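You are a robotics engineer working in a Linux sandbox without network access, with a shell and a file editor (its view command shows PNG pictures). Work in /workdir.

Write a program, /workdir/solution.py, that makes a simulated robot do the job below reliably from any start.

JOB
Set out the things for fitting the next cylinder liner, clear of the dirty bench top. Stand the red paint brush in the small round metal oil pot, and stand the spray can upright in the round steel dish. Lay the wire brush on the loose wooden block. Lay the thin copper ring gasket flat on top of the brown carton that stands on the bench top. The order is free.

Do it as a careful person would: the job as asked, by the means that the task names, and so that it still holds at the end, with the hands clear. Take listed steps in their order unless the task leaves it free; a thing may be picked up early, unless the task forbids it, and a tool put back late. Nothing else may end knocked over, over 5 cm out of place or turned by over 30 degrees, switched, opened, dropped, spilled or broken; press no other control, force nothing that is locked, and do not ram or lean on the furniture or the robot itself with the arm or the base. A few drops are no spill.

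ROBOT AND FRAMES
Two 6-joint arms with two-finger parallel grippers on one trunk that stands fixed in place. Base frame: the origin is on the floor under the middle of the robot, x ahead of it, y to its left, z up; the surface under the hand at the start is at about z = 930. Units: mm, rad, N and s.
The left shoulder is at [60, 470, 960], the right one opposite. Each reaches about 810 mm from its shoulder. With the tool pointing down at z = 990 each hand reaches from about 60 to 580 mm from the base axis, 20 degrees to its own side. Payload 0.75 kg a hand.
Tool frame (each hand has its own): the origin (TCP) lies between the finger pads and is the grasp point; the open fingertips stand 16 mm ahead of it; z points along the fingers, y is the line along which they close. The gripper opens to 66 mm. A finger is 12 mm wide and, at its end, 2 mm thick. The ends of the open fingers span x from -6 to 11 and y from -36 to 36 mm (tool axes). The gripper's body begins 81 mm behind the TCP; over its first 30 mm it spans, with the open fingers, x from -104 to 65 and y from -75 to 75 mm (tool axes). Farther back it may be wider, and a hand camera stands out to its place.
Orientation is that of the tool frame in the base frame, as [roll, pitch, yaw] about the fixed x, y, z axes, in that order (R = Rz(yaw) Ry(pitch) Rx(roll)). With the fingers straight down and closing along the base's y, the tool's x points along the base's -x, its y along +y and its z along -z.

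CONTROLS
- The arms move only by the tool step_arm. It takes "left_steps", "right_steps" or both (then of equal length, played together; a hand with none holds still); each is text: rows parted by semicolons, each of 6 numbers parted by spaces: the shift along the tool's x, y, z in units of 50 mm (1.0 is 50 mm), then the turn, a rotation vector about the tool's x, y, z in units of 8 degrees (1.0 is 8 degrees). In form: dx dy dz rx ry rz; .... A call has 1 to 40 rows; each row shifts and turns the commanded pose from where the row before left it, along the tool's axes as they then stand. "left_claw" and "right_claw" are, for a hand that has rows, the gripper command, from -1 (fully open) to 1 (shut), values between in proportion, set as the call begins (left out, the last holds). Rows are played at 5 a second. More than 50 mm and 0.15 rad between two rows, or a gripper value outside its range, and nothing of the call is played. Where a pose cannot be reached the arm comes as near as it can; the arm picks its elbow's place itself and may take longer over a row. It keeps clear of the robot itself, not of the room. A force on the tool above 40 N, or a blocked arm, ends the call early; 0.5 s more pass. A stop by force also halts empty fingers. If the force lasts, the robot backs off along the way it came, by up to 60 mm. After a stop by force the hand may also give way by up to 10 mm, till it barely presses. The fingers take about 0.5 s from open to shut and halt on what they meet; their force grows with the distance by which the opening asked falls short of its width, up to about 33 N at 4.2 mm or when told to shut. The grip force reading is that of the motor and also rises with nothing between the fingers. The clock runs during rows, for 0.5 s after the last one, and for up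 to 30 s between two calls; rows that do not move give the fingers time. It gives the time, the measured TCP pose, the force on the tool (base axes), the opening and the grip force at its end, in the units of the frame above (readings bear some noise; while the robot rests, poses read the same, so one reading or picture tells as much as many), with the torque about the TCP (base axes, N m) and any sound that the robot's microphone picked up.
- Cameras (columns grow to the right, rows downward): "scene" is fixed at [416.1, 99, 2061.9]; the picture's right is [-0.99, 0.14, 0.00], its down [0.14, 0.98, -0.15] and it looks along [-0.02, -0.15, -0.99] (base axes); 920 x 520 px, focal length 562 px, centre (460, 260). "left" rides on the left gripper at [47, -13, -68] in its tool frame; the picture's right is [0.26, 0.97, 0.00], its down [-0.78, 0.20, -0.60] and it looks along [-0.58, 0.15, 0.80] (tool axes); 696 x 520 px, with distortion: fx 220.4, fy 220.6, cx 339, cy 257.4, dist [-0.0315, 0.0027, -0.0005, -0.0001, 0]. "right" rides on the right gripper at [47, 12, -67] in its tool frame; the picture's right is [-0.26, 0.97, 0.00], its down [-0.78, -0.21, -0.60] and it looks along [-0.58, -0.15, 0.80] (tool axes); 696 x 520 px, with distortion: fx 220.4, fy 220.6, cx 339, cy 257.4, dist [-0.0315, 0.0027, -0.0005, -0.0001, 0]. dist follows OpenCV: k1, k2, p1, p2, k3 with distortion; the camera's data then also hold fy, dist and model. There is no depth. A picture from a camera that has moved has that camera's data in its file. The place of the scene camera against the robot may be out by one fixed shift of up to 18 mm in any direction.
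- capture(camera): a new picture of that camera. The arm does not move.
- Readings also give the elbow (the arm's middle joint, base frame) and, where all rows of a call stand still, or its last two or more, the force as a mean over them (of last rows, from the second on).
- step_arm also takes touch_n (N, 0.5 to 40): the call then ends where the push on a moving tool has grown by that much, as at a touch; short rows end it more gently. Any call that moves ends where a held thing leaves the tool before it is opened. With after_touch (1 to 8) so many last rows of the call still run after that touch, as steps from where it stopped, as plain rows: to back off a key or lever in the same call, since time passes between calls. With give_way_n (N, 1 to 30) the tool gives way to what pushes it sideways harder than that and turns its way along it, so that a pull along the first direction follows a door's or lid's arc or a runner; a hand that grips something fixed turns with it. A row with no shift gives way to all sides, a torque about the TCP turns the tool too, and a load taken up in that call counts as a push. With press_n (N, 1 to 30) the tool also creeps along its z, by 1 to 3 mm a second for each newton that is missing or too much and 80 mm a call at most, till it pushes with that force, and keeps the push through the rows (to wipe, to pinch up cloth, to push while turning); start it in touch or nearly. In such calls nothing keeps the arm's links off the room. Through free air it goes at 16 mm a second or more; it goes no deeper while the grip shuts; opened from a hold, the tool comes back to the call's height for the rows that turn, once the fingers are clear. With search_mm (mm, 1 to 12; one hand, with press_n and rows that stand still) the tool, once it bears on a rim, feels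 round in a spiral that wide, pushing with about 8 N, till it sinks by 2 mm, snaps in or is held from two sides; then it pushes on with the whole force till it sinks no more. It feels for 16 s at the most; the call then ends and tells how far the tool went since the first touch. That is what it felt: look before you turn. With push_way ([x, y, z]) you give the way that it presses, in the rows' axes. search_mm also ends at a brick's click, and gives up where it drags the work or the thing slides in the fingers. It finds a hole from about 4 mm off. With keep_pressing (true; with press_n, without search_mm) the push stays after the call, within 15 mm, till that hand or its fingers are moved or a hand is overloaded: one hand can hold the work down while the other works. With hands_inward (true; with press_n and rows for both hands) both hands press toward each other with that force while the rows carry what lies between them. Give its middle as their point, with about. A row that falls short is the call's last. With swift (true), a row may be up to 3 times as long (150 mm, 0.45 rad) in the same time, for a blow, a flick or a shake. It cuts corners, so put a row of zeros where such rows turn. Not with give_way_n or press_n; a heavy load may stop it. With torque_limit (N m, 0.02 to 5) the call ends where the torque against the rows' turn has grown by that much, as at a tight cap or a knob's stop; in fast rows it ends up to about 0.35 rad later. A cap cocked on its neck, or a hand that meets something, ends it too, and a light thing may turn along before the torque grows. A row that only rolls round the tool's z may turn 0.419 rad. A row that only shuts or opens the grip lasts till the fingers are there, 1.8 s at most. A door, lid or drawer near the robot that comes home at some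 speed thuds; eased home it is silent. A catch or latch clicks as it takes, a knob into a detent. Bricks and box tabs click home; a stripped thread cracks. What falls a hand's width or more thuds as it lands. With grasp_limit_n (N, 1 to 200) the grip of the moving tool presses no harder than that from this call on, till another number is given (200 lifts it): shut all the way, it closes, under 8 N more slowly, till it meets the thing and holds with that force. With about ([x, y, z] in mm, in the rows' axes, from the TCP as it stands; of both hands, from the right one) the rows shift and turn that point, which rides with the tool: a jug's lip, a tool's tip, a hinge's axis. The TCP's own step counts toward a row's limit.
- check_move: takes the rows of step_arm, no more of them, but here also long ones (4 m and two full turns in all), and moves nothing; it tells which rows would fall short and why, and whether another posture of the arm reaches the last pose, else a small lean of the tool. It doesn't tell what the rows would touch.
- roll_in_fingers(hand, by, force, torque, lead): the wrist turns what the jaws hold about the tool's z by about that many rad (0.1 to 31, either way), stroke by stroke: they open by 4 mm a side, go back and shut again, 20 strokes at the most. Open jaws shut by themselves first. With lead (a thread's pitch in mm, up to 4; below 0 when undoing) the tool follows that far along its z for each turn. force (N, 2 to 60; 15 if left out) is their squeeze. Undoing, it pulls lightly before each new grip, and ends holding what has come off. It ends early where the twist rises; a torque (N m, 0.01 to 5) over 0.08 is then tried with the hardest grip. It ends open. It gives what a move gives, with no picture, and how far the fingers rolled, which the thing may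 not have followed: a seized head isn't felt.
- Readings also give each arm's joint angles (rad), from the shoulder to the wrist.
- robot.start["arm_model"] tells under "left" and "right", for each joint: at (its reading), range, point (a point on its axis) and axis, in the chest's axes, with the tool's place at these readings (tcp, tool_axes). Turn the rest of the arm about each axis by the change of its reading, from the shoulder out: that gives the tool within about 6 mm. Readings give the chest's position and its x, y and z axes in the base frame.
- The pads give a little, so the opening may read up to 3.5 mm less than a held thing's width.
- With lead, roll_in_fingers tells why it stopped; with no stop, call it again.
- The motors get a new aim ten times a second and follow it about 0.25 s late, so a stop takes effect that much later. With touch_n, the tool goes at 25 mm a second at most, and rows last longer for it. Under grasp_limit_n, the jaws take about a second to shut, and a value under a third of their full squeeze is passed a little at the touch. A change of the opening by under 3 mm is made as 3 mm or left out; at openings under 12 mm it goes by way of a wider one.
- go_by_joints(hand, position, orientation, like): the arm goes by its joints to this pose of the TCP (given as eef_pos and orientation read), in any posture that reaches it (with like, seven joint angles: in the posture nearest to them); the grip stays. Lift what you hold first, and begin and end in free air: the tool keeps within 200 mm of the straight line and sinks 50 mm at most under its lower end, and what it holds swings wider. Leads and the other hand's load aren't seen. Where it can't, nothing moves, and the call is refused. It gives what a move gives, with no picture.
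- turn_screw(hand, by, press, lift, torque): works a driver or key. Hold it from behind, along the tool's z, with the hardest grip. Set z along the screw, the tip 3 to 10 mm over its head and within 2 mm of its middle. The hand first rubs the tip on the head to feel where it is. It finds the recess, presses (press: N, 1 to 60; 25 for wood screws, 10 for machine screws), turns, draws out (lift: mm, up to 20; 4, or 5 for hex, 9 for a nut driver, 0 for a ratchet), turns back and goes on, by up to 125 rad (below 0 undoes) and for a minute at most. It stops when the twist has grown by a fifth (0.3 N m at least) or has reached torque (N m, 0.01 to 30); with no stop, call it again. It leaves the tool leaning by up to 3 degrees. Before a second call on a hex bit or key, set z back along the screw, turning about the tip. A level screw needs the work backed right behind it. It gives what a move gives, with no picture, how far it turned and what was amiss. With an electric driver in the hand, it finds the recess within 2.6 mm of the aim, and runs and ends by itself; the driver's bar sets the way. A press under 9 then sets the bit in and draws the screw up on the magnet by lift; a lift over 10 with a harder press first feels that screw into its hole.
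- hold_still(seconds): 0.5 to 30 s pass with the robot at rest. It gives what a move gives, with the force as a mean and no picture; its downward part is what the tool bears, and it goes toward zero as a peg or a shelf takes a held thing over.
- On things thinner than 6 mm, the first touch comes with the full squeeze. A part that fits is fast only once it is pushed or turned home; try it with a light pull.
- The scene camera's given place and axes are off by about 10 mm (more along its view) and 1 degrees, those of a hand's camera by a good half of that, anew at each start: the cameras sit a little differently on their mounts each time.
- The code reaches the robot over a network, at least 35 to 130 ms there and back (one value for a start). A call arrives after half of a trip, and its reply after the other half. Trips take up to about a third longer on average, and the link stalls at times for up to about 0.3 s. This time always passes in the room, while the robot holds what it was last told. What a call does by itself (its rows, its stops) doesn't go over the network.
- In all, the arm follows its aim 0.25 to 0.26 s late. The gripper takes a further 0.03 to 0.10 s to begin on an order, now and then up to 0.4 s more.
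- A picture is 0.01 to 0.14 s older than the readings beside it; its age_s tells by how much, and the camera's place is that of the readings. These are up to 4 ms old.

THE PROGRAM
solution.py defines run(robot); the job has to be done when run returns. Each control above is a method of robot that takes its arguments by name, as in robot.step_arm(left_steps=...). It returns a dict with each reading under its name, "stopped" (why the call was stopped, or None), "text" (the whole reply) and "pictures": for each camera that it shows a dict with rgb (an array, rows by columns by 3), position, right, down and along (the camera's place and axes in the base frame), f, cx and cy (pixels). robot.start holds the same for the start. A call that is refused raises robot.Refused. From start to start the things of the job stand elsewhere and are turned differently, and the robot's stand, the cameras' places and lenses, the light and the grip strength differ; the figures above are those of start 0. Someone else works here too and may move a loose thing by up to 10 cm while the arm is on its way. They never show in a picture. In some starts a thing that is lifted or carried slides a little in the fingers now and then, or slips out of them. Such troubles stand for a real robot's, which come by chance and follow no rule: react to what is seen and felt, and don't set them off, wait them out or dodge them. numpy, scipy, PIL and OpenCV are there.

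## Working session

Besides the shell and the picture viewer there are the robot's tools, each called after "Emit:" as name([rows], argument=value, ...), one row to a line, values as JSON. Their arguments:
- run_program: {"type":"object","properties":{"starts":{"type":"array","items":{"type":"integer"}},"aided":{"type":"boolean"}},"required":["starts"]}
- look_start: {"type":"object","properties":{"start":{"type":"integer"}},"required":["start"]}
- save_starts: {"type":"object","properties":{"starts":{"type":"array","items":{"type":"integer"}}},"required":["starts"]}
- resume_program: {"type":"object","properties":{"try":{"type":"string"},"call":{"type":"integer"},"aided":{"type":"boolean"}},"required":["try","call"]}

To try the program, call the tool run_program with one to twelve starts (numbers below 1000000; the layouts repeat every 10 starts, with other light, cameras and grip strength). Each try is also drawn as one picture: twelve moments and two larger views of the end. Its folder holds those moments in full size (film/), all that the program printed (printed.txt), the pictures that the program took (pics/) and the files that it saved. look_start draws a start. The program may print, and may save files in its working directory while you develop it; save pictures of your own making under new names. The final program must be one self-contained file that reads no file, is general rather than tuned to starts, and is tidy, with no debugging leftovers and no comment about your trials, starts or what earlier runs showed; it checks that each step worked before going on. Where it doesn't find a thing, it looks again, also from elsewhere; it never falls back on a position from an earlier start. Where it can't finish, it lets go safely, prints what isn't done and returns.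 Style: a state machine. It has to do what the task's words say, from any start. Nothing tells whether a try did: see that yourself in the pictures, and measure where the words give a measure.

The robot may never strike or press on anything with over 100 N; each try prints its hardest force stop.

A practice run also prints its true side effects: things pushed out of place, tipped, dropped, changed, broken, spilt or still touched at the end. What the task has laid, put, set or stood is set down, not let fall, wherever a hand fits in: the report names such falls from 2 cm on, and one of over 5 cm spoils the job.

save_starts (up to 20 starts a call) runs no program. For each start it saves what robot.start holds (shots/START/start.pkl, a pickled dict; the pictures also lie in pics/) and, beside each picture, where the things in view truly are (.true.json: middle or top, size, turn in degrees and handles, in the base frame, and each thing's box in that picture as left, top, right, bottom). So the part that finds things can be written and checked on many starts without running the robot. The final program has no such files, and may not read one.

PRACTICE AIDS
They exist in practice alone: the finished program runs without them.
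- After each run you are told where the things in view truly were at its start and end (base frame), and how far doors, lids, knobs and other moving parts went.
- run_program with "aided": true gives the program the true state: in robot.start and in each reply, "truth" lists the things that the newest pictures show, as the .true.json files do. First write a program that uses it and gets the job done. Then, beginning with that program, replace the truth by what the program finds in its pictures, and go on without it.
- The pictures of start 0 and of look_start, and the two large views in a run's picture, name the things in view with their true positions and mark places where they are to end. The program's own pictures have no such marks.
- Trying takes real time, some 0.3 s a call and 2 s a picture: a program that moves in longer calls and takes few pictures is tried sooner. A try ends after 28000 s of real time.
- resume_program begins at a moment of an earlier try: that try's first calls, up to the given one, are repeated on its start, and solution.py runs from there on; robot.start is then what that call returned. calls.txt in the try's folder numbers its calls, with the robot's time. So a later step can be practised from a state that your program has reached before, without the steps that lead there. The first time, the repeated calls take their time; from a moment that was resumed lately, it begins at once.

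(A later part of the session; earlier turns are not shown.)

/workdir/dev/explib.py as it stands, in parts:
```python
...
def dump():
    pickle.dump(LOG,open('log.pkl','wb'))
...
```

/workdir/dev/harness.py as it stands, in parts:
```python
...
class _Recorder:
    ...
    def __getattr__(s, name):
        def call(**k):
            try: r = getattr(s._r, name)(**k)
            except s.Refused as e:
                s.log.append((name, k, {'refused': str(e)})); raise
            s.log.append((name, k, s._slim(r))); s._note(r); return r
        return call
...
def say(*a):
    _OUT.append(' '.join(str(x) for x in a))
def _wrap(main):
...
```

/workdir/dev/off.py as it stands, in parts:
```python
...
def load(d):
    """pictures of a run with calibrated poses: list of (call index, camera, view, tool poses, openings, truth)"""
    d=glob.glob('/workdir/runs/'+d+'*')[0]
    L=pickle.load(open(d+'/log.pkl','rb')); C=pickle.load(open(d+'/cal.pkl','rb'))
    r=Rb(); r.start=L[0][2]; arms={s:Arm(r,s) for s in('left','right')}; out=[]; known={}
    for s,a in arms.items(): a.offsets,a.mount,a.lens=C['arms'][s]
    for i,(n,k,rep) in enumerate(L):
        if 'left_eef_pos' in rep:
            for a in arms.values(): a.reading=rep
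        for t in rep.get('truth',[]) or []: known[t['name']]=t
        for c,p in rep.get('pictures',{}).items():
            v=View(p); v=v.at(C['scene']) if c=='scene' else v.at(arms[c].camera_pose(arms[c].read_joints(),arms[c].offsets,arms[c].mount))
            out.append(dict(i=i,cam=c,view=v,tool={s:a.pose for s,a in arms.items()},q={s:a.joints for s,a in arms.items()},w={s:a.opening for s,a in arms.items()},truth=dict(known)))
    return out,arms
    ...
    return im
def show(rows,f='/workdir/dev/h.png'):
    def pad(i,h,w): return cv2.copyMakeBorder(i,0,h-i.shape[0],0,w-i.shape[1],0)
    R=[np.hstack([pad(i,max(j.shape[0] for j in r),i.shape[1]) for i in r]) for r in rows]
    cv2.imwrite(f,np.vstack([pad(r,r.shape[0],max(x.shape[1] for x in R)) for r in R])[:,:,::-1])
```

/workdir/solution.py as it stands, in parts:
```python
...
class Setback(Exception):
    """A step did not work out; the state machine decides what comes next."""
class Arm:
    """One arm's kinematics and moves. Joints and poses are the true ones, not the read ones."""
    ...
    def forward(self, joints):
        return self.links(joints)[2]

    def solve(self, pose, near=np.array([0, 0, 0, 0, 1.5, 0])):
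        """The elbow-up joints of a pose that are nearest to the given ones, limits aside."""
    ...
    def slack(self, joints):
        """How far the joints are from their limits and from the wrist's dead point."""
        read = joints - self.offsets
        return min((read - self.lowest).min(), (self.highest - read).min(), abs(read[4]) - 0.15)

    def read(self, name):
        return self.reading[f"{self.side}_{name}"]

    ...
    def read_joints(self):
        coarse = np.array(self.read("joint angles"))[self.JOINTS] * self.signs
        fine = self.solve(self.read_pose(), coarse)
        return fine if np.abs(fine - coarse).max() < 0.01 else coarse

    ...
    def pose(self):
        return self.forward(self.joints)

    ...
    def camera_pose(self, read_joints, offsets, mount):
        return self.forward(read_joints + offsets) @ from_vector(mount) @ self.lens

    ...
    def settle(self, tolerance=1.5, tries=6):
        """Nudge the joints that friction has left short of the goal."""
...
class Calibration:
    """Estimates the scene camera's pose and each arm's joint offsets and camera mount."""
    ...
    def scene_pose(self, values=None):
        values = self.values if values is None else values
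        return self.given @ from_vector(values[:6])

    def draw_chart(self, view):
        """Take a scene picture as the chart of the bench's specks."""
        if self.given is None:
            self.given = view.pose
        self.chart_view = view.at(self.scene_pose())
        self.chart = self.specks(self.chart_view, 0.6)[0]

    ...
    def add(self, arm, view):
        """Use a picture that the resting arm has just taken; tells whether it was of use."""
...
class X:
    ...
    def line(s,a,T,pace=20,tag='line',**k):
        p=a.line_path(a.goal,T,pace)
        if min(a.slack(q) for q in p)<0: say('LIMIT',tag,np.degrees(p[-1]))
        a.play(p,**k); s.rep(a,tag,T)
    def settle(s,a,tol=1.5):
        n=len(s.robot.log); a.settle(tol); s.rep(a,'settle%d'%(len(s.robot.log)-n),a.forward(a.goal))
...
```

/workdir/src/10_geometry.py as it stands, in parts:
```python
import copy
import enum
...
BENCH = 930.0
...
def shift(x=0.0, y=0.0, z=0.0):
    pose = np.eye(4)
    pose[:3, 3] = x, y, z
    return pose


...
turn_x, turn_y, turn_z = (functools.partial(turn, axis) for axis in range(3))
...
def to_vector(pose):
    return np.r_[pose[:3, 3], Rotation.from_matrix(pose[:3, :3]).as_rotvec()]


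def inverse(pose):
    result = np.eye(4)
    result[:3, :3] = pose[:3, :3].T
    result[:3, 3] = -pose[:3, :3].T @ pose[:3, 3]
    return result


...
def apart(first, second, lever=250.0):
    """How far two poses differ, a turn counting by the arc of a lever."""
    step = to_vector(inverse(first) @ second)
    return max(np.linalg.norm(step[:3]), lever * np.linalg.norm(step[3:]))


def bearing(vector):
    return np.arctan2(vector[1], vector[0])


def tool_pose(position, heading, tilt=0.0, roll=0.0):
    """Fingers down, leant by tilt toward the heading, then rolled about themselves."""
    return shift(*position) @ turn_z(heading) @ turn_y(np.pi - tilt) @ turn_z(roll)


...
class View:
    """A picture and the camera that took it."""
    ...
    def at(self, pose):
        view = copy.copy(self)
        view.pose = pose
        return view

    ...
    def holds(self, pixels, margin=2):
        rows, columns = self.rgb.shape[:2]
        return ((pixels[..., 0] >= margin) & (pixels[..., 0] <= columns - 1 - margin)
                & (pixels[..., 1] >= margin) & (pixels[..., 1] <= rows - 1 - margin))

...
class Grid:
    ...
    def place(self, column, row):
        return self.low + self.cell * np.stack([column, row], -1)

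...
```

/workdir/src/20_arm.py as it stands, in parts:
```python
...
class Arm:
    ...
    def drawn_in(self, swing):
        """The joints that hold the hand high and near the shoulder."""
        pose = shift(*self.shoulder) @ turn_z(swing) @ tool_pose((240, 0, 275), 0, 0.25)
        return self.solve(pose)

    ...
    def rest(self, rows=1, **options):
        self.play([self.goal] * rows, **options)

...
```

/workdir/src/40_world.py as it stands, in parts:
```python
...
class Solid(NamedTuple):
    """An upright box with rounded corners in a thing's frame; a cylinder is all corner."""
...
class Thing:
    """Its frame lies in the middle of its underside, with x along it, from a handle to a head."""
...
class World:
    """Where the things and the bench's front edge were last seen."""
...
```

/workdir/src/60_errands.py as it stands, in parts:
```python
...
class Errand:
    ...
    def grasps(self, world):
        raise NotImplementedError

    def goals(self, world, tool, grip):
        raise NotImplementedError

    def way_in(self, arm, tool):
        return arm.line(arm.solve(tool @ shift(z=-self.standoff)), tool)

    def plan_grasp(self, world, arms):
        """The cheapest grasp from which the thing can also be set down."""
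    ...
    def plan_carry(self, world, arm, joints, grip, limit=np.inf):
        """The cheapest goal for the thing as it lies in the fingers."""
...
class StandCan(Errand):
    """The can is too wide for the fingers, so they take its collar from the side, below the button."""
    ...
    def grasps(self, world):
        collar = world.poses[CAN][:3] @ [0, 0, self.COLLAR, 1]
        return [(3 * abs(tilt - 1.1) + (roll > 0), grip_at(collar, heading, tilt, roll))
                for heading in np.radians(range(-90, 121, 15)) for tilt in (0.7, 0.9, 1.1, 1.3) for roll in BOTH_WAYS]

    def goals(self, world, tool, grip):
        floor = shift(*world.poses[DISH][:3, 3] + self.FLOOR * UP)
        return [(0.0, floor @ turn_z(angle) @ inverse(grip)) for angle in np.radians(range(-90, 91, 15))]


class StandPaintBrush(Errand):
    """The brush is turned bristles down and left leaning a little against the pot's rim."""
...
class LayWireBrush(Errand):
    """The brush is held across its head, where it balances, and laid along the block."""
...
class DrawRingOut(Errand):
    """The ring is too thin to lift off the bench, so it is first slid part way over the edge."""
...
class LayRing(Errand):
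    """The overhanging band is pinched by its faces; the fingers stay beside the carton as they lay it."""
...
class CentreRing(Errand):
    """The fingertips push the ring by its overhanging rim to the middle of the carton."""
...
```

```bash
cd /workdir; cat > src/80_machine.py <<'EOF'


# --------------------------------------------------------------------------
# The state machine
# --------------------------------------------------------------------------

class State(enum.Enum):
    PREPARE, SURVEY, CHOOSE, APPROACH, GRASP, CARRY, SET_DOWN, RELEASE, RECOVER, FINISH, END = range(11)


class Machine:
    TRIES = 6
    FAST, STEADY, SLOW, CREEP = 36.0, 18.0, 9.0, 3.0
    STANCES = [(340, 250, 0, 0, 0), (370, 165, 0, 0, 80), (390, 155, 0, 0, -80),
               (440, 160, 35, 45, 0), (450, 165, -35, 45, 0), (420, 155, 0, 0, 0)]

    def __init__(self, robot):
        self.robot = robot
        self.arms = [Arm(robot, "left"), Arm(robot, "right")]
        self.world, self.calibration = World(), Calibration(self.arms)
        self.sight = Sight(robot, self.arms, self.calibration, self.world)
        self.tries = collections.Counter()
        self.errand = self.plan = self.arm = self.grip = None

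    def run(self):
        state = State.PREPARE
        while state is not State.END:
            try:
                state = getattr(self, state.name.lower())()
            except (Setback, self.robot.Refused) as setback:
                print(f"{state.name.lower()}: {setback}")
                self.tries[State.RECOVER] += 1
                state = State.RECOVER if self.tries[State.RECOVER] < 20 else State.END

    def travel(self, arm, joints, **options):
        cost, path = self.world.reach(arm, joints, arm.opening)
        if path is None:
            raise Setback(f"the {arm.side} arm has no free way")
        arm.trim[:] = 0
        arm.follow(path, self.FAST, **options)

    def move(self, pose, pace, **options):
        path = self.arm.line(self.arm.goal, pose)
        if self.arm.slack(path) < -0.05:
            raise Setback("the hand cannot get there")
        self.arm.follow(path, pace, **options)

    def park(self):
        for arm in self.arms:
            parked = arm.drawn_in(1.15 * arm.outward)
            if np.abs(arm.goal - parked).max() > 0.05:
                self.travel(arm, parked)

    def calibrate(self, arm):
        for reach, height, askew, tilt, roll in self.STANCES:
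            stance = tool_pose((reach, 0, BENCH + height - arm.shoulder[2]), *np.radians([askew, tilt, roll]))
            options = [arm.solve(shift(*arm.shoulder) @ turn_z(-swing * arm.outward) @ stance)
                       for swing in (0.5, 0.7, 0.3, 0.9, 1.1, 0.1, -0.1)]
            ways = [self.world.reach(arm, joints, arm.OPEN, margin=35) for joints in options]
            cost, path = min(ways, key=lambda way: round(way[0], 0))
            if path is not None:
                arm.follow(path, self.FAST)
                arm.rest()
                self.calibration.add(arm, self.sight.capture(arm))

    def prepare(self):
        for arm in self.arms:
            self.arm = arm
            self.move(shift(z=max(BENCH + 270 - arm.pose[2, 3], 1)) @ arm.pose, self.STEADY, opening=arm.OPEN)
            arm.follow(arm.swing(arm.goal, arm.drawn_in(arm.goal[0]), arm.drawn_in(1.15 * arm.outward)), self.FAST)
        for arm in self.arms:
            self.sight.survey()
            self.calibrate(arm)
            self.park()
        return State.SURVEY

    def survey(self):
        self.park()
        self.sight.survey()
        return State.CHOOSE

    def choose(self):
        for errand in open_errands(self.world):
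            if self.tries[type(errand)] < self.TRIES:
                self.errand, self.plan = errand, errand.plan_grasp(self.world, self.arms)
                if self.plan.arm:
                    self.tries[type(errand)] += 1
                    self.arm = self.plan.arm
                    return State.APPROACH
        return State.FINISH

    def approach(self):
        errand, arm = self.errand, self.arm
        arm.trim[:] = 0
        arm.follow(self.plan.path, self.FAST, opening=errand.opening)
        before = self.world.poses[errand.thing]
        self.sight.follow(errand.thing, arm)
        if apart(before, self.world.poses[errand.thing], 80) < 12:
            return State.GRASP
        self.plan = errand.plan_grasp(self.world, [arm])
        return State.APPROACH if self.plan.arm else State.SURVEY

    def grasp(self):
        errand, arm = self.errand, self.arm
        tool = errand.grasps(self.world)[self.plan.choice][1]
        self.move(tool @ shift(z=-22), self.SLOW)
        arm.settle()
        self.sight.follow(errand.thing, arm)
        self.move(tool, self.CREEP * 2)
        if errand.widths:
            arm.rest(3, opening=0)
            if not errand.holds(arm):
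                raise Setback(f"the fingers missed the {errand.thing.name}")
        self.grip = errand.seated(inverse(arm.pose) @ self.world.poses[errand.thing])
        return State.CARRY

    def carry(self):
        errand, arm = self.errand, self.arm
        self.plan = errand.plan_carry(self.world, arm, arm.goal, self.grip)
        if not self.plan.arm:
            raise Setback(f"there is no way to set the {errand.thing.name} down")
        arm.follow(self.plan.path, self.SLOW if errand.level else self.STEADY)
        if not errand.holds(arm):
            raise Setback(f"the {errand.thing.name} slipped")
        if errand.target:
            before = self.world.poses[errand.target]
            self.sight.follow(errand.target, arm)
            if apart(before, self.world.poses[errand.target], 80) > 12:
                return State.CARRY
        return State.SET_DOWN

    def set_down(self):
        errand, arm = self.errand, self.arm
        goal = errand.goals(self.world, arm.forward(arm.goal), self.grip)[self.plan.choice][1]
        if errand.rises[0] > 10:
            self.move(shift(z=errand.rises[0] - 5) @ goal, self.SLOW)
            arm.settle()
            self.move(shift(z=8) @ goal, self.SLOW)
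            self.sight.follow(errand.thing, arm)
        self.move(shift(z=-errand.press) @ goal, self.CREEP)
        self.sight.follow(errand.thing, arm)
        return State.RELEASE

    def release(self):
        errand, arm = self.errand, self.arm
        arm.rest(3, opening=errand.parting)
        self.sight.follow(errand.thing, arm)
        self.move(arm.forward(arm.goal) @ shift(z=-errand.standoff), self.SLOW)
        self.grip = None
        return State.SURVEY

    def recover(self):
        errand, arm = self.errand, self.arm
        self.sight.follow(errand.thing, arm)
        arm.rest(3, opening=errand.opening)
        self.move(arm.forward(arm.goal) @ shift(z=-40), self.SLOW)
        return State.SURVEY

    def finish(self):
        self.park()
        for errand in open_errands(self.world):
            print(f"Not done: {errand.thing.name}")
        return State.END


def run(robot):
    Machine(robot).run()
EOF
sed -i 's/^import copy/import collections\nimport copy/' src/10_geometry.py
python3 - <<'EOF'
e=open('/workdir/src/60_errands.py').read()
e=e.replace('''    def way_in(self, arm, tool):''','''    def holds(self, arm):
        return not self.widths or self.widths[0] <= arm.opening <= self.widths[1]

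    def seated(self, grip):
        """The thing's pose in the tool frame once the fingers have centred it."""
        return grip

    def way_in(self, arm, tool):''')
e+='''

def open_errands(world):
    """The next errand for each thing that is not yet in its place."""
    poses, errands = world.poses, []

    def off(thing, target):
        return np.linalg.norm((poses[thing] - poses[target])[:2, 3])

    if off(CAN, DISH) > 42:
        errands.append(StandCan())
    if abs(poses[PAINT_BRUSH][2, 0]) < 0.6:
        errands.append(StandPaintBrush())
    if poses[WIRE_BRUSH][2, 3] < BENCH + 30:
        errands.append(LayWireBrush())
    if poses[RING][2, 3] < BENCH + 60:
        errands.append(LayRing() if world.edge + 96 - poses[RING][0, 3] > 30 else DrawRingOut())
    elif off(RING, CARTON) > 10:
        errands.append(CentreRing())
    return errands
'''
open('/workdir/src/60_errands.py','w').write(e)
EOF
cat > dev/truthsight.py <<'EOF'

NAMES={'paint brush':PAINT_BRUSH,'oil pot':POT,'spray can':CAN,'steel parts dish':DISH,'wire brush':WIRE_BRUSH,'wooden block':BLOCK,'copper gasket':RING,'liner seals box':CARTON}
TNAME={v:k for k,v in NAMES.items()}
VALVES=Thing('valves',Solid(0,25,70,0,0,190))
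def truth_pose(t):
    th=NAMES[t['name']]; c=np.array(t['centre'],float)
    if th in(PAINT_BRUSH,WIRE_BRUSH) and t['tilt']>3 and t.get('handles'):
        d=c-np.array(t['handles'][0]); R=turn_z(bearing(d))@turn_y(np.arctan2(-d[2],np.hypot(d[0],d[1])))
    else: R=turn_z(0 if th in(POT,CAN,DISH,RING) else np.radians(t['yaw']))
    h=199 if th is CAN else th.height
    P=shift(*c)@R@shift(z=-h/2)
    if t['tilt']<1 and abs(P[2,3]-BENCH)<1.6: P[2,3]=BENCH
    return P
class Sight:
    def __init__(s,robot,arms,cal,world): s.robot,s.arms,s.cal,s.world=robot,arms,cal,world
    def capture(s,arm=None):
        if arm is None:
            v=View(s.robot.capture(camera='scene')['pictures']['scene']); return v if s.cal.given is None else v.at(s.cal.scene_pose())
        v=View(s.robot.capture(camera=arm.side)['pictures'][arm.side]); return v.at(arm.camera_pose(arm.read_joints(),arm.offsets,arm.mount))
    def survey(s):
        s.cal.draw_chart(s.capture())
        for n,th in NAMES.items(): s.world.poses[th]=truth_pose(s.robot.known[n])
        if not np.isfinite(s.world.edge):
            s.world.edge=s.world.poses[CARTON][0,3]-320; s.world.poses[VALVES]=shift(s.world.edge+312,s.world.poses[CARTON][1,3]-515,BENCH)
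    def follow(s,thing,arm):
        s.capture(); s.capture(arm); t=s.robot.known[TNAME[thing]]; say('    truth',t['name'],t['centre'],t['yaw'],t['tilt'],t['foot_top_z'],t.get('handles',''))
        s.world.poses[thing]=truth_pose(t)
EOF
cat > dev/trace.py <<'EOF'

def _trace():
    def wrap_state(name):
        f=getattr(Machine,name)
        def g(self):
            say('==',name,len(self.robot.log),type(self.errand).__name__,self.arm.side if self.arm else '')
            self.robot.mark=(name,type(self.errand).__name__); self.robot.machine=self
            try: return f(self)
            except Setback as e:
                say('!! SETBACK',name,e); raise
        setattr(Machine,name,g)
    for s in State:
        if hasattr(Machine,s.name.lower()): wrap_state(s.name.lower())
    play=Arm.play
    def p(a,stops,**k):
        try: return play(a,stops,**k)
        finally:
            P=a.pose; T=a.forward(stops[-1]); a.robot.log[-1][2]['model']=(a.side,P,T)
            say('  ',len(a.robot.log)-1,a.side[0],len(stops),'t',a.reading['time_s'],P[:3,3].round(1),'err',(P[:3,3]-T[:3,3]).round(1),np.degrees(to_vector(P@inverse(T))[3:]).round(1),'F',a.read('wrist_force'),'w',a.opening,a.read('grasp_force'),a.reading.get('stopped') or '',a.reading.get('sound',''))
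    Arm.play=p
_trace()
def main(robot):
    m=Machine(robot)
    try: m.run()
    finally:
        _pickle.dump(dict(scene=m.calibration.scene_pose(),arms={a.side:(a.offsets,a.mount,a.lens) for a in m.arms}),open('cal.pkl','wb'))
run=_wrap(main)
EOF
cat > dev/mk.sh <<'EOF'
#!/bin/bash
# usage: mk.sh [extra dev files]  -> builds solution.py from src + harness + extras + trace
cd /workdir; cat src/*.py dev/harness.py $(for f in "$@"; do echo dev/$f; done) dev/trace.py > solution.py; python3 -c "import solution"
EOF
sed -i "s/s.log.append((name, k, s._slim(r))); s._note(r); return r/e = s._slim(r); e['mark'] = s.__dict__.get('mark'); s.log.append((name, k, e)); s._note(r); return r/" dev/harness.py
dev/mk.sh truthsight.py
```

```text
(no output)
```

Emit:
run_program(starts=[0], aided=true)

```text
start 0: the program ran to its end; ended at 320 s after 200 calls; force stops 0; side effects: none; picture: runs/006_start0/film.png
truly, at the start (base frame, mm): paint brush middle [347.0, -174.0, 937.0], turned 8.0 degrees; oil pot middle [565.0, -173.0, 960.0], turned 83.0 degrees; spray can middle [415.0, -399.0, 1029.0], turned 47.0 degrees; steel parts dish middle [559.0, -346.0, 951.0], turned -3.0 degrees; wire brush middle [490.0, 290.0, 950.0], turned 0.0 degrees; wooden block middle [545.0, 171.0, 950.0], turned 161.0 degrees; copper gasket middle [380.0, 0.0, 931.0], turned -90.0 degrees; liner seals box middle [590.0, 0.0, 965.0], turned -90.0 degrees; spray button middle [416.0, -399.0, 1138.0], slid to -0.0 (shut 0.0, open 4.0); spanner drawer middle [422.0, -335.0, 800.0], slid to 0.0 (shut 0.0, open 340.0); head nut middle [550.0, -470.0, 940.0], turned -90.0 degrees
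truly, at the end (base frame, mm): paint brush middle [595.0, -189.0, 993.0], turned 153.0 degrees; oil pot middle [565.0, -173.0, 960.0], turned 83.0 degrees; spray can middle [557.0, -345.0, 1043.0], turned 63.0 degrees; steel parts dish middle [559.0, -346.0, 951.0], turned -3.0 degrees; wire brush middle [533.0, 172.0, 990.0], turned -19.0 degrees; wooden block middle [545.0, 171.0, 950.0], turned 161.0 degrees; copper gasket middle [586.0, 0.0, 1001.0], turned -96.0 degrees; liner seals box middle [590.0, 0.0, 965.0], turned -90.0 degrees; rubber mallet middle [350.0, -750.0, 959.0], turned -90.0 degrees; vice jaw middle [255.0, -990.0, 1000.0], slid to 0.0 (shut 0.0, open 80.0); vice screw bar middle [180.0, -990.0, 976.0], turned to 0.0 degrees (shut 0.0, open 200.0)
truly, parts that move: spray button slides from 0 (shut) to 4 (open) mm: -0 at the start, -0 to -0 on the way, -0 at the end; spanner drawer slides from 0 (shut) to 340 (open) mm: 0 at the start, 0 to 0 on the way, 0 at the end; vice jaw slides from 0 (shut) to 80 (open) mm: 0 at the start, 0 to 0 on the way, 0 at the end; vice screw bar turns from 0 (shut) to 200 (open) degrees: 0 at the start, 0 to 0 on the way, 0 at the end; gauge plunger slides from 0 (shut) to 10 (open) mm: 2 at the start, 2 to 2 on the way, 2 at the end; reel drum turns from 0 (shut) to 360 (open) degrees: -0 at the start, -0 to -0 on the way, -0 at the end
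```

View /workdir/runs/006_start0/film.png

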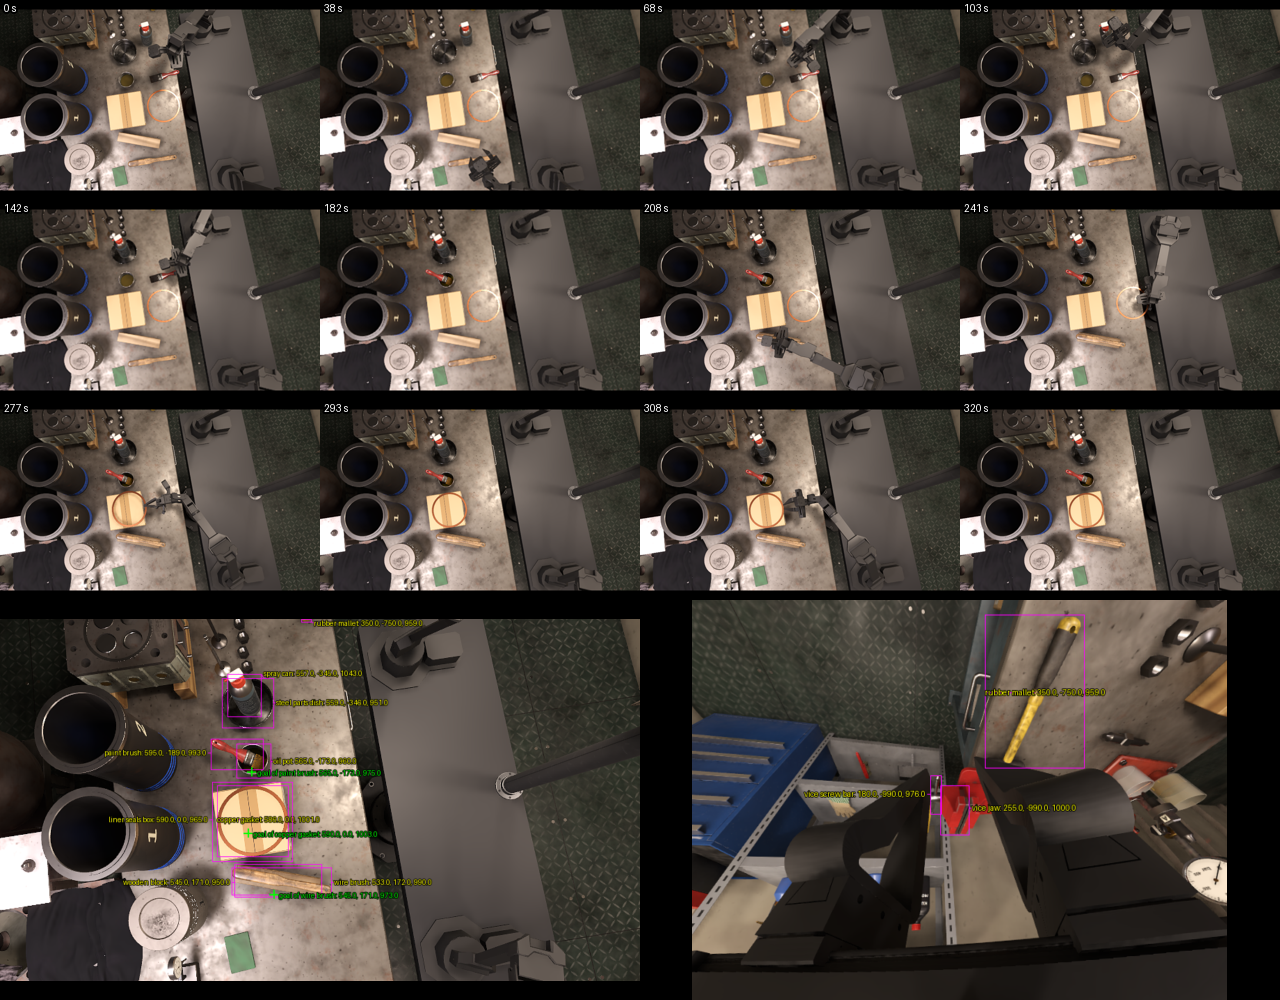

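```bash
cd /workdir; sed -n '/== choose/,$p' runs/006_start0/notes.txt | cut -c1-170 | head -150
```

```text
== choose 46 NoneType right
== approach 46 StandCan right
   46 r 34 t 100.7 [ 379.4 -335.1 1155.9] err [0.2 1.8 2. ] [ 1.  -0.   0.4] F [1.9, 1.3, 5.6] w 65.9 0.1  
    truth spray can [415.0, -399.0, 1029.0] 47.0 0 [930.0, 1129.0] 
== grasp 49 StandCan right
   49 r 10 t 103.4 [ 405.6 -381.1 1128.6] err [0.6 0.5 1.1] [ 0.9 -0.4 -0.1] F [10.4, 12.4, 4.0] w 65.9 0.0  
    truth spray can [415.0, -399.0, 1029.0] 47.0 0 [930.0, 1129.0] 
   52 r 7 t 105.5 [ 415.  -398.1 1118.9] err [0.2 0.5 1.4] [ 0.9 -0.4 -0.1] F [9.8, 11.3, 2.1] w 65.9 0.0  
   53 r 3 t 106.8 [ 415.  -398.3 1118.9] err [0.2 0.3 1.4] [ 0.8 -0.4 -0.1] F [10.2, 10.1, 2.1] w 35.9 33.7  
== carry 54 StandCan right
   54 r 29 t 113.2 [ 560.7 -343.4 1186.8] err [ 1.8  2.  -4.2] [0.8 0.9 0. ] F [-18.3, -9.9, -13.8] w 35.9 33.0  
    truth steel parts dish [559.0, -346.0, 951.0] -3.0 0 [930.0, 972.0] 
== set_down 57 StandCan right
   57 r 6 t 115.1 [ 561.6 -343.1 1162. ] err [ 2.8  2.2 -9. ] [ 0.9  1.2 -0.2] F [21.1, 15.2, 4.2] w 35.9 32.9  
   58 r 1 t 115.9 [ 559.8 -346.  1169.8] err [ 0.9 -0.6 -1.2] [-0.  -0.1 -0.1] F [20.1, 13.6, 2.8] w 35.9 33.4  
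   59 r 1 t 116.7 [ 559.2 -345.5 1172.3] err [ 0.3 -0.1  1.4] [ 0.  -0.4  0.1] F [3.2, 3.6, -9.6] w 35.9 32.5  
   60 r 8 t 118.9 [ 558.  -344.3 1133.2] err [-0.8  1.   4.2] [-0.2 -0.2  0.3] F [18.4, 12.7, 3.8] w 35.9 32.5  
    truth spray can [557.0, -346.0, 1044.0] 63.0 0 [944.0, 1143.0] 
   63 r 7 t 121.0 [ 557.9 -346.1 1133.1] err [-0.9 -0.8 14.2] [-0.7 -1.4  0.8] F [14.1, 11.1, 9.4] w 35.9 33.1  
    truth spray can [557.0, -346.0, 1044.0] 63.0 1 [944.0, 1144.0] 
== release 66 StandCan right
   66 r 3 t 122.5 [ 557.  -345.7 1129.9] err [-1.9 -0.3 10.9] [ 0.  -1.3  0.5] F [11.2, 7.7, 5.4] w 65.9 0.0  
    truth spray can [557.0, -345.0, 1043.0] 63.0 0 [944.0, 1143.0] 
   69 r 12 t 125.6 [ 506.3 -297.8 1165.7] err [-2.2 -2.4  9.7] [-0.1 -0.9  0.2] F [1.5, -0.7, -7.3] w 65.9 0.0  
== survey 70 StandCan right
   70 r 30 t 132.2 [ 154.2 -684.3 1233.4] err [-3.8  4.8 -1.6] [ 0.7 -0.7  0.5] F [-0.2, 3.4, -5.6] w 65.9 0.1  
== choose 72 StandCan right
== approach 72 StandPaintBrush right
   72 r 26 t 142.3 [ 296.5 -179.7 1020.2] err [-0.3  1.4  3.8] [ 0.4 -0.1  0.2] F [1.8, 0.5, 6.7] w 44.0 0.0  
    truth paint brush [347.0, -174.0, 937.0] 8.0 0 [930.0, 943.0] [[296.0, -181.0, 936.0]]
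== grasp 75 StandPaintBrush right
   75 r 9 t 144.8 [ 309.5 -177.8  973.9] err [0.5 1.6 3.8] [ 0.6 -0.3 -0.3] F [0.8, 2.1, 6.5] w 44.0 0.1  
   76 r 1 t 145.6 [ 309.4 -178.6  969.7] err [ 0.4  0.7 -0.4] [-0.   0.1  0.2] F [0.1, 1.5, 6.5] w 44.0 0.0  
    truth paint brush [347.0, -174.0, 937.0] 8.0 0 [930.0, 943.0] [[296.0, -181.0, 936.0]]
   79 r 7 t 147.7 [ 315.  -178.6  949.2] err [ 0.3 -0.   0.4] [0.1 0.1 0.1] F [0.4, 1.1, 6.2] w 44.0 0.1  
   80 r 3 t 149.1 [ 315.  -178.8  948.3] err [ 0.3 -0.2 -0.5] [ 0.   0.2 -0.2] F [-3.1, -3.9, 5.2] w 18.4 33.2  
== carry 81 StandPaintBrush right
   82 r 54 t 161.3 [ 592.4 -178.2 1130.3] err [ 2.   1.3 -1.4] [-0.   0.4  0.3] F [-12.9, -11.2, -4.0] w 18.6 33.1  
    truth oil pot [565.0, -173.0, 960.0] 83.0 0 [930.0, 990.0] 
== set_down 85 StandPaintBrush right
   85 r 1 t 162.2 [ 592.  -178.7 1121.4] err [ 1.6  0.8 -5.3] [-0.1  0.7  0.2] F [5.4, 6.7, 5.2] w 18.6 32.8  
   86 r 1 t 163.1 [ 590.9 -179.7 1121.1] err [ 0.5 -0.2 -5.5] [-0.2  0.7 -0.4] F [13.6, 11.2, 2.4] w 18.6 32.8  
   87 r 1 t 163.8 [ 590.6 -179.  1122. ] err [ 0.2  0.5 -4.6] [-0.2  0.5 -0.3] F [13.4, 13.2, 1.3] w 18.4 32.4  
   88 r 1 t 164.6 [ 590.6 -179.2 1126.7] err [ 0.2  0.4 -0. ] [-0.2  0.   0.1] F [16.8, 17.2, 3.4] w 18.4 32.7  
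   89 r 11 t 167.3 [ 590.  -178.4 1067.8] err [-0.4  1.2  6.1] [ 0.1 -0.6  0.2] F [2.9, 3.7, 5.3] w 18.4 33.2  
    truth paint brush [595.0, -183.0, 1031.0] 175.0 82 [943.0, 1120.0] [[603.0, -184.0, 1082.0]]
   92 r 7 t 169.4 [ 589.5 -178.2 1058.1] err [-0.9  1.3  6.4] [ 0.1 -0.6  0.2] F [1.7, 2.4, 5.9] w 18.4 33.5  
    truth paint brush [594.0, -183.0, 1023.0] 174.0 82 [934.0, 1111.0] [[602.0, -184.0, 1073.0]]
== release 95 StandPaintBrush right
   95 r 3 t 170.9 [ 589.6 -176.9 1056.3] err [-0.8  2.6  4.6] [ 0.2 -0.5  0.7] F [2.9, 4.1, 5.4] w 40.5 0.1  
    truth paint brush [595.0, -189.0, 993.0] 153.0 40 [931.0, 1055.0] [[630.0, -208.0, 1025.0]]
   98 r 11 t 173.8 [ 528.7 -162.9 1083. ] err [0.1 0.1 3. ] [ 0.1 -0.5  0.4] F [13.7, 15.3, 0.4] w 40.5 0.0  
== survey 99 StandPaintBrush right
   99 r 34 t 181.6 [ 156.3 -683.8 1239.5] err [-1.7  5.2  4.5] [ 0.1 -1.1  0.1] F [-0.2, 4.1, -6.2] w 40.5 0.1  
== choose 101 StandPaintBrush right
== approach 101 LayWireBrush left
   101 l 24 t 187.2 [ 486.9  288.  1029.6] err [ 0.3 -2.  -0.2] [ 0.2 -0.1 -0.5] F [2.1, -2.1, 6.5] w 48.1 0.0  
    truth wire brush [490.0, 290.0, 950.0] 0.0 0 [930.0, 970.0] [[414.0, 290.0, 963.0]]
== grasp 104 LayWireBrush left
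   104 l 9 t 189.7 [510.9 290.8 986.5] err [ 0.3  0.8 -1.8] [0.3 0.1 0.1] F [-2.1, 0.1, 4.5] w 48.1 0.0  
   105 l 1 t 190.5 [511.4 290.2 986.5] err [ 0.8  0.2 -1.8] [-0.1  0.1  0.4] F [13.9, -7.9, 2.3] w 48.1 0.0  
   106 l 1 t 191.3 [510.8 290.  986.6] err [ 0.2  0.  -1.6] [ 0.   0.  -0.2] F [8.1, -5.5, -4.5] w 48.1 0.1  
   107 l 1 t 192.1 [511.2 291.  990.2] err [0.6 1.  1.9] [ 0.3 -0.  -0.2] F [1.6, -1.2, -8.3] w 48.1 0.0  
   108 l 1 t 192.9 [510.8 289.8 989.9] err [ 0.2 -0.2  1.6] [-0.2 -0.3 -0.1] F [16.4, -6.5, 1.9] w 48.1 0.0  
   109 l 1 t 193.6 [509.4 289.6 988.5] err [-1.2 -0.4  0.2] [0.  0.  0.2] F [3.8, -2.1, 4.7] w 48.1 0.0  
    truth wire brush [490.0, 290.0, 950.0] 0.0 0 [930.0, 970.0] [[414.0, 290.0, 963.0]]
   112 l 7 t 195.9 [523.4 291.  971.9] err [1.8 1.  2.7] [ 0.3 -0.3  0.3] F [-10.7, 4.6, -0.4] w 48.1 0.0  
   113 l 3 t 197.3 [525.1 290.5 972.9] err [3.5 0.5 3.7] [ 0.1 -0.9  0.1] F [-1.4, 0.8, 3.2] w 29.2 32.6  
== carry 114 LayWireBrush left
   114 l 27 t 203.3 [ 563.8  163.8 1043.2] err [-0.4 -1.1  0.2] [ 0.5 -0.1 -0.2] F [-19.4, 12.9, -8.7] w 29.2 33.3  
    truth wooden block [545.0, 171.0, 950.0] 161.0 0 [930.0, 970.0] 
== set_down 117 LayWireBrush left
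   117 l 6 t 205.2 [ 564.2  164.2 1022.2] err [-0.  -0.7 -0.8] [ 0.3 -0.1 -0. ] F [9.6, -4.7, 5.4] w 29.2 33.4  
   118 l 1 t 205.9 [ 563.9  163.9 1019.1] err [-0.3 -1.  -1.9] [ 0.4 -0.  -0. ] F [9.4, -5.9, 4.9] w 29.2 32.9  
    truth wire brush [531.0, 172.0, 996.0] -19.0 0 [975.0, 1017.0] [[460.0, 196.0, 1009.0]]
   121 l 7 t 208.0 [ 565.3  163.8 1012.6] err [ 1.1 -1.1  1.7] [ 0.4 -0.7 -0.1] F [11.1, -8.0, 12.8] w 29.2 32.8  
    truth wire brush [533.0, 172.0, 990.0] -19.0 0 [970.0, 1010.0] [[461.0, 197.0, 1003.0]]
== release 124 LayWireBrush left
   124 l 3 t 210.4 [ 565.4  163.7 1012.8] err [ 1.2 -1.2  1.9] [ 0.4 -0.7 -0.1] F [-4.6, 3.6, -2.3] w 39.2 0.1  
    truth wire brush [533.0, 172.0, 990.0] -19.0 0 [970.0, 1010.0] [[461.0, 197.0, 1003.0]]
   127 l 11 t 213.3 [ 529.1  177.2 1069.1] err [-1.   0.7 -1.9] [0.7 0.2 0.2] F [8.5, -5.0, -1.8] w 39.2 0.1  
== survey 128 LayWireBrush left
   128 l 26 t 219.0 [ 156.6  686.  1234.6] err [-1.4 -3.1 -0.4] [-0.5 -0.9 -0.5] F [3.8, 4.8, 6.4] w 39.2 0.0  
== choose 130 LayWireBrush left
== approach 130 DrawRingOut right
   130 r 39 t 227.8 [ 289.7    0.8 1020.1] err [0.7 3.8 6.1] [ 0.8 -0.1  0.4] F [-10.8, -24.4, -9.4] w 30.5 0.1  
    truth copper gasket [380.0, 0.0, 931.0] -90.0 0 [930.0, 932.0] 
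== grasp 133 DrawRingOut right
   133 r 9 t 230.2 [289.5   0.4 967.6] err [0.5 3.4 1.6] [ 0.4  0.1 -0.1] F [11.9, 25.2, 4.1] w 30.5 0.0  
   134 r 1 t 231.1 [288.6  -3.  964. ] err [-0.4 -0.  -2. ] [-0.5  0.1 -0.1] F [13.0, 26.1, 3.6] w 30.5 0.1  
   135 r 1 t 232.0 [290.   -3.5 966.6] err [ 1.  -0.5  0.6] [-0.2 -0.4 -0.3] F [6.9, 15.4, 0.6] w 30.5 0.1  
    truth copper gasket [380.0, 0.0, 931.0] -90.0 0 [930.0, 932.0] 
   138 r 7 t 234.1 [290.7  -3.7 945.9] err [ 1.7 -0.7  1.9] [ 0.2 -0.6 -0.2] F [3.2, 8.2, 7.8] w 30.5 0.1  
   139 r 3 t 235.4 [290.2  -4.6 945.6] err [ 1.2 -1.6  1.6] [-0.1 -0.3 -0.1] F [-11.1, -20.4, 0.3] w 8.4 33.6  
== carry 140 DrawRingOut right
   140 r 10 t 238.0 [234.7  -3.4 951. ] err [ 0.5 -0.5  1.4] [-0.1 -0.2 -0.1] F [8.5, 23.2, 1.2] w 8.4 33.0  
== set_down 141 DrawRingOut right
   141 r 2 t 239.0 [234.6  -4.  945.3] err [ 0.3 -1.1 -0.3] [-0.  -0.3 -0.1] F [7.1, 17.0, 3.1] w 8.4 33.0  
    truth copper gasket [325.0, -9.0, 931.0] -95.0 0 [930.0, 932.0] 
== release 144 DrawRingOut right
   144 r 3 t 240.5 [234.4  -4.3 944.8] err [ 0.1 -1.4 -0.8] [-0.  -0.3 -0.1] F [5.9, 16.2, 3.1] w 30.5 0.1  
    truth copper gasket [325.0, -9.0, 931.0] -95.0 0 [930.0, 932.0] 
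   147 r 11 t 243.3 [ 233.9   -3.6 1022.9] err [-0.  -0.8  7.3] [ 0.6 -0.5  0. ] F [-7.3, -22.2, -9.2] w 30.5 0.0  
== survey 148 DrawRingOut right
   148 r 40 t 251.9 [ 157.5 -682.8 1235.7] err [-0.5  6.2  0.7] [ 0.6 -0.7  0.8] F [1.6, 1.0, 8.2] w 30.5 0.1  
== choose 150 DrawRingOut right
== approach 150 LayRing left
   150 l 34 t 260.2 [186.4 -12.1 926.8] err [ 1.4 -0.1 -4.2] [ 0.8 -0.4 -0.4] F [-1.1, -1.4, 3.8] w 36.2 0.2  
    truth copper gasket [325.0, -9.0, 931.0] -95.0 0 [930.0, 932.0] 
== grasp 153 LayRing left
   153 l 6 t 262.1 [209.8 -11.9 924.7] err [ 1.8  0.1 -6.3] [ 1.  -0.5 -0. ] F [-3.2, -17.7, -9.6] w 36.2 0.0  
   154 l 1 t 262.9 [209.9 -12.3 931.8] err [ 1.9 -0.3  0.8] [ 0.  -0.2 -0.3] F [-1.4, -18.0, -8.4] w 36.2 0.0  
   155 l 1 t 263.6 [207.9 -12.2 933.9] err [-0.1 -0.2  2.9] [-0.6 -0.2  0.1] F [3.6, 14.6, 3.6] w 36.2 0.0  
   156 l 1 t 264.4 [208.1 -11.2 930.9] err [ 0.1  0.8 -0.1] [0.2 0.2 0. ] F [-0.4, -5.5, 2.2] w 36.2 0.1  
    truth copper gasket [325.0, -9.0, 931.0] -95.0 0 [930.0, 932.0] 
   159 l 7 t 266.5 [230.2 -11.3 929.8] err [ 0.2  0.7 -1.2] [ 0.2 -0.1 -0.1] F [-1.8, -12.9, -8.0] w 36.2 0.1  
   160 l 3 t 267.8 [230.6 -11.6 932.2] err [0.6 0.4 1.2] [-0.1 -0.2 -0.1] F [-1.7, -5.3, -0.1] w 1.1 32.3  
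== carry 161 LayRing left
   162 l 42 t 277.4 [ 472.    -5.6 1043.6] err [-2.1 -2.6  1.4] [ 0.2  0.3 -0.3] F [-8.0, 16.5, 0.1] w 1.4 32.6  
    truth liner seals box [590.0, 0.0, 965.0] -90.0 0 [930.0, 1000.0] 
== set_down 165 LayRing left
   165 l 1 t 278.3 [ 472.7   -5.  1039.4] err [-1.3 -2.   2.3] [-0.4  0.3 -0.2] F [0.9, -4.0, 4.0] w 1.4 33.0  
   166 l 1 t 279.1 [ 474.3   -3.3 1037. ] err [ 0.3 -0.3 -0.2] [ 0.3 -0.3  0. ] F [1.6, -3.7, 4.5] w 1.4 33.1  
   167 l 2 t 280.0 [ 473.8   -2.9 1020.7] err [-0.2  0.1  0.6] [ 0.2 -0.3  0. ] F [1.4, -3.8, 4.4] w 1.1 33.3  
    truth copper gasket [568.0, 0.0, 1010.0] -95.0 5 [1000.0, 1021.0] 
   170 l 6 t 281.9 [ 474.1   -3.  1012.5] err [ 0.1 -0.   0.4] [ 0.4 -0.3 -0.1] F [-0.8, 1.9, 4.0] w 1.1 32.9  
    truth copper gasket [569.0, 0.0, 1006.0] -95.0 3 [999.0, 1012.0] 
== release 173 LayRing left
   173 l 3 t 283.4 [ 474.3   -2.  1010.3] err [ 0.3  1.  -1.8] [ 0.7 -0.4  0.3] F [-5.8, 12.3, 1.1] w 24.3 0.1  
    truth copper gasket [568.0, 0.0, 1001.0] -95.0 0 [1000.0, 1002.0] 
   176 l 9 t 285.9 [ 428.2   -3.7 1012.9] err [-0.9 -0.7 -2.4] [ 0.1 -0.2 -0.2] F [9.7, -18.9, -4.9] w 24.3 0.0  
== survey 177 LayRing left
   177 l 33 t 293.2 [ 156.2  685.6 1234.3] err [-1.8 -3.4 -0.7] [-0.8 -0.6 -0.5] F [3.8, 6.7, 11.6] w 24.3 0.1  
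== choose 179 LayRing left
== approach 179 CentreRing left
   179 l 33 t 300.6 [ 422.3   -3.9 1019.2] err [-3.3 -3.9 -2.2] [ 0.5  0.1 -0.3] F [-8.1, 17.3, -0.5] w 20.2 0.0  
    truth copper gasket [568.0, 0.0, 1001.0] -95.0 0 [1000.0, 1002.0] 
== grasp 182 CentreRing left
   182 l 1 t 301.5 [ 433.2   -2.4 1016.7] err [ 0.1 -2.4 -1.8] [ 0.6 -0.4 -0.2] F [-8.7, 17.8, -0.7] w 20.2 0.1  
   183 l 1 t 302.3 [ 434.3   -2.5 1015.1] err [ 1.3 -2.5 -3.4] [ 0.3 -0.1 -0.2] F [6.1, -19.5, -0.7] w 20.2 0.1  
   184 l 1 t 303.0 [ 433.3    1.8 1015.4] err [ 0.3  1.8 -3.1] [0.3 0.1 0.4] F [7.3, -18.1, -3.0] w 20.2 0.1  
   185 l 1 t 303.8 [ 433.8    0.5 1018.7] err [0.7 0.5 0.2] [0.3 0.  0. ] F [-1.6, 0.9, -7.1] w 20.2 0.1  
    truth copper gasket [568.0, 0.0, 1001.0] -95.0 0 [1000.0, 1002.0] 
   188 l 7 t 306.0 [ 454.5    0.  1014.1] err [0.9 0.  3.6] [ 0.  -0.4 -0. ] F [-8.2, 15.5, 0.2] w 20.2 0.1  
== carry 189 CentreRing left
   189 l 6 t 307.8 [ 479.    -0.5 1014.8] err [ 0.4 -0.5  4.3] [ 0.1  0.  -0.2] F [-11.0, 18.4, -0.8] w 20.2 0.0  
    truth liner seals box [590.0, 0.0, 965.0] -90.0 0 [930.0, 1000.0] 
== set_down 192 CentreRing left
   192 l 2 t 308.9 [ 474.8    1.  1010.2] err [ 0.3  1.  -0.3] [-0.   0.1  0.3] F [11.0, -21.9, -2.5] w 20.2 0.0  
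    truth copper gasket [586.0, 0.0, 1001.0] -96.0 0 [1000.0, 1002.0] 
```

```bash
cd /workdir; sed -n '88,99p' runs/006_start0/calls.txt | cut -c1-150; ls runs/006_start0/pics | grep png | tr '\n' ' ' | cut -c1-900; cat > dev/pics.py <<'EOF'
import sys,pickle,cv2,numpy as np,glob
# pics.py run scale cols idx...: montage of logged pictures by log index
L=pickle.load(open(glob.glob(f'/workdir/runs/{sys.argv[1]}*')[0]+'/log.pkl','rb')); sc=float(sys.argv[2]); cols=int(sys.argv[3]); ims=[]
for i in map(int,sys.argv[4:]):
    for c,p in L[i][2].get('pictures',{}).items():
        im=cv2.resize(np.ascontiguousarray(np.asarray(p['rgb'],np.uint8)[:,:,::-1]),None,fx=sc,fy=sc,interpolation=cv2.INTER_AREA); cv2.putText(im,str(i),(5,20),0,0.7,(0,255,255),2); ims.append(im)
W=max(i.shape[1] for i in ims); ims=[cv2.copyMakeBorder(i,0,0,0,W-i.shape[1],0) for i in ims]
while len(ims)%cols: ims.append(ims[0]*0)
cv2.imwrite('/workdir/dev/h.png',np.vstack([np.hstack(ims[i:i+cols]) for i in range(0,len(ims),cols)]))
EOF
python3 dev/pics.py 006 0.8 3 48 51 56 74 78 84 94 97 103 116 152 164
```

```text
88 164.6 s step_arm
89 167.3 s step_arm
90 167.4 s capture
91 167.5 s capture
92 169.4 s step_arm
93 169.5 s capture
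94 169.6 s capture
95 170.9 s step_arm
96 171.0 s capture
97 171.1 s capture
98 173.8 s step_arm
99 181.6 s step_arm
000_left.png 000_right.png 000_scene.png 007_scene.png 011_left.png 015_left.png 019_left.png 023_left.png 027_left.png 031_left.png 034_scene.png 038_right.png 042_right.png 046_right.png 050_right.png 054_right.png 058_right.png 061_scene.png 064_scene.png 065_right.png 067_scene.png 068_right.png 073_scene.png 074_right.png 079_scene.png 080_right.png 082_scene.png 083_right.png 085_scene.png 086_right.png 090_scene.png 093_scene.png 094_right.png 097_scene.png 098_right.png 104_scene.png 105_right.png 111_scene.png 112_right.png 114_scene.png 115_right.png 117_scene.png 118_right.png 122_scene.png 124_scene.png 125_left.png 132_scene.png 133_left.png 137_scene.png 138_left.png 141_scene.png 142_left.png 144_scene.png 145_left.png 147_scene.png 148_left.png 151_scene.png 153_scene.png 154_right.png 158_scene.png 159_right.png 164_scene.png 165_right.png 167_scene.png 168_right.png 171
```

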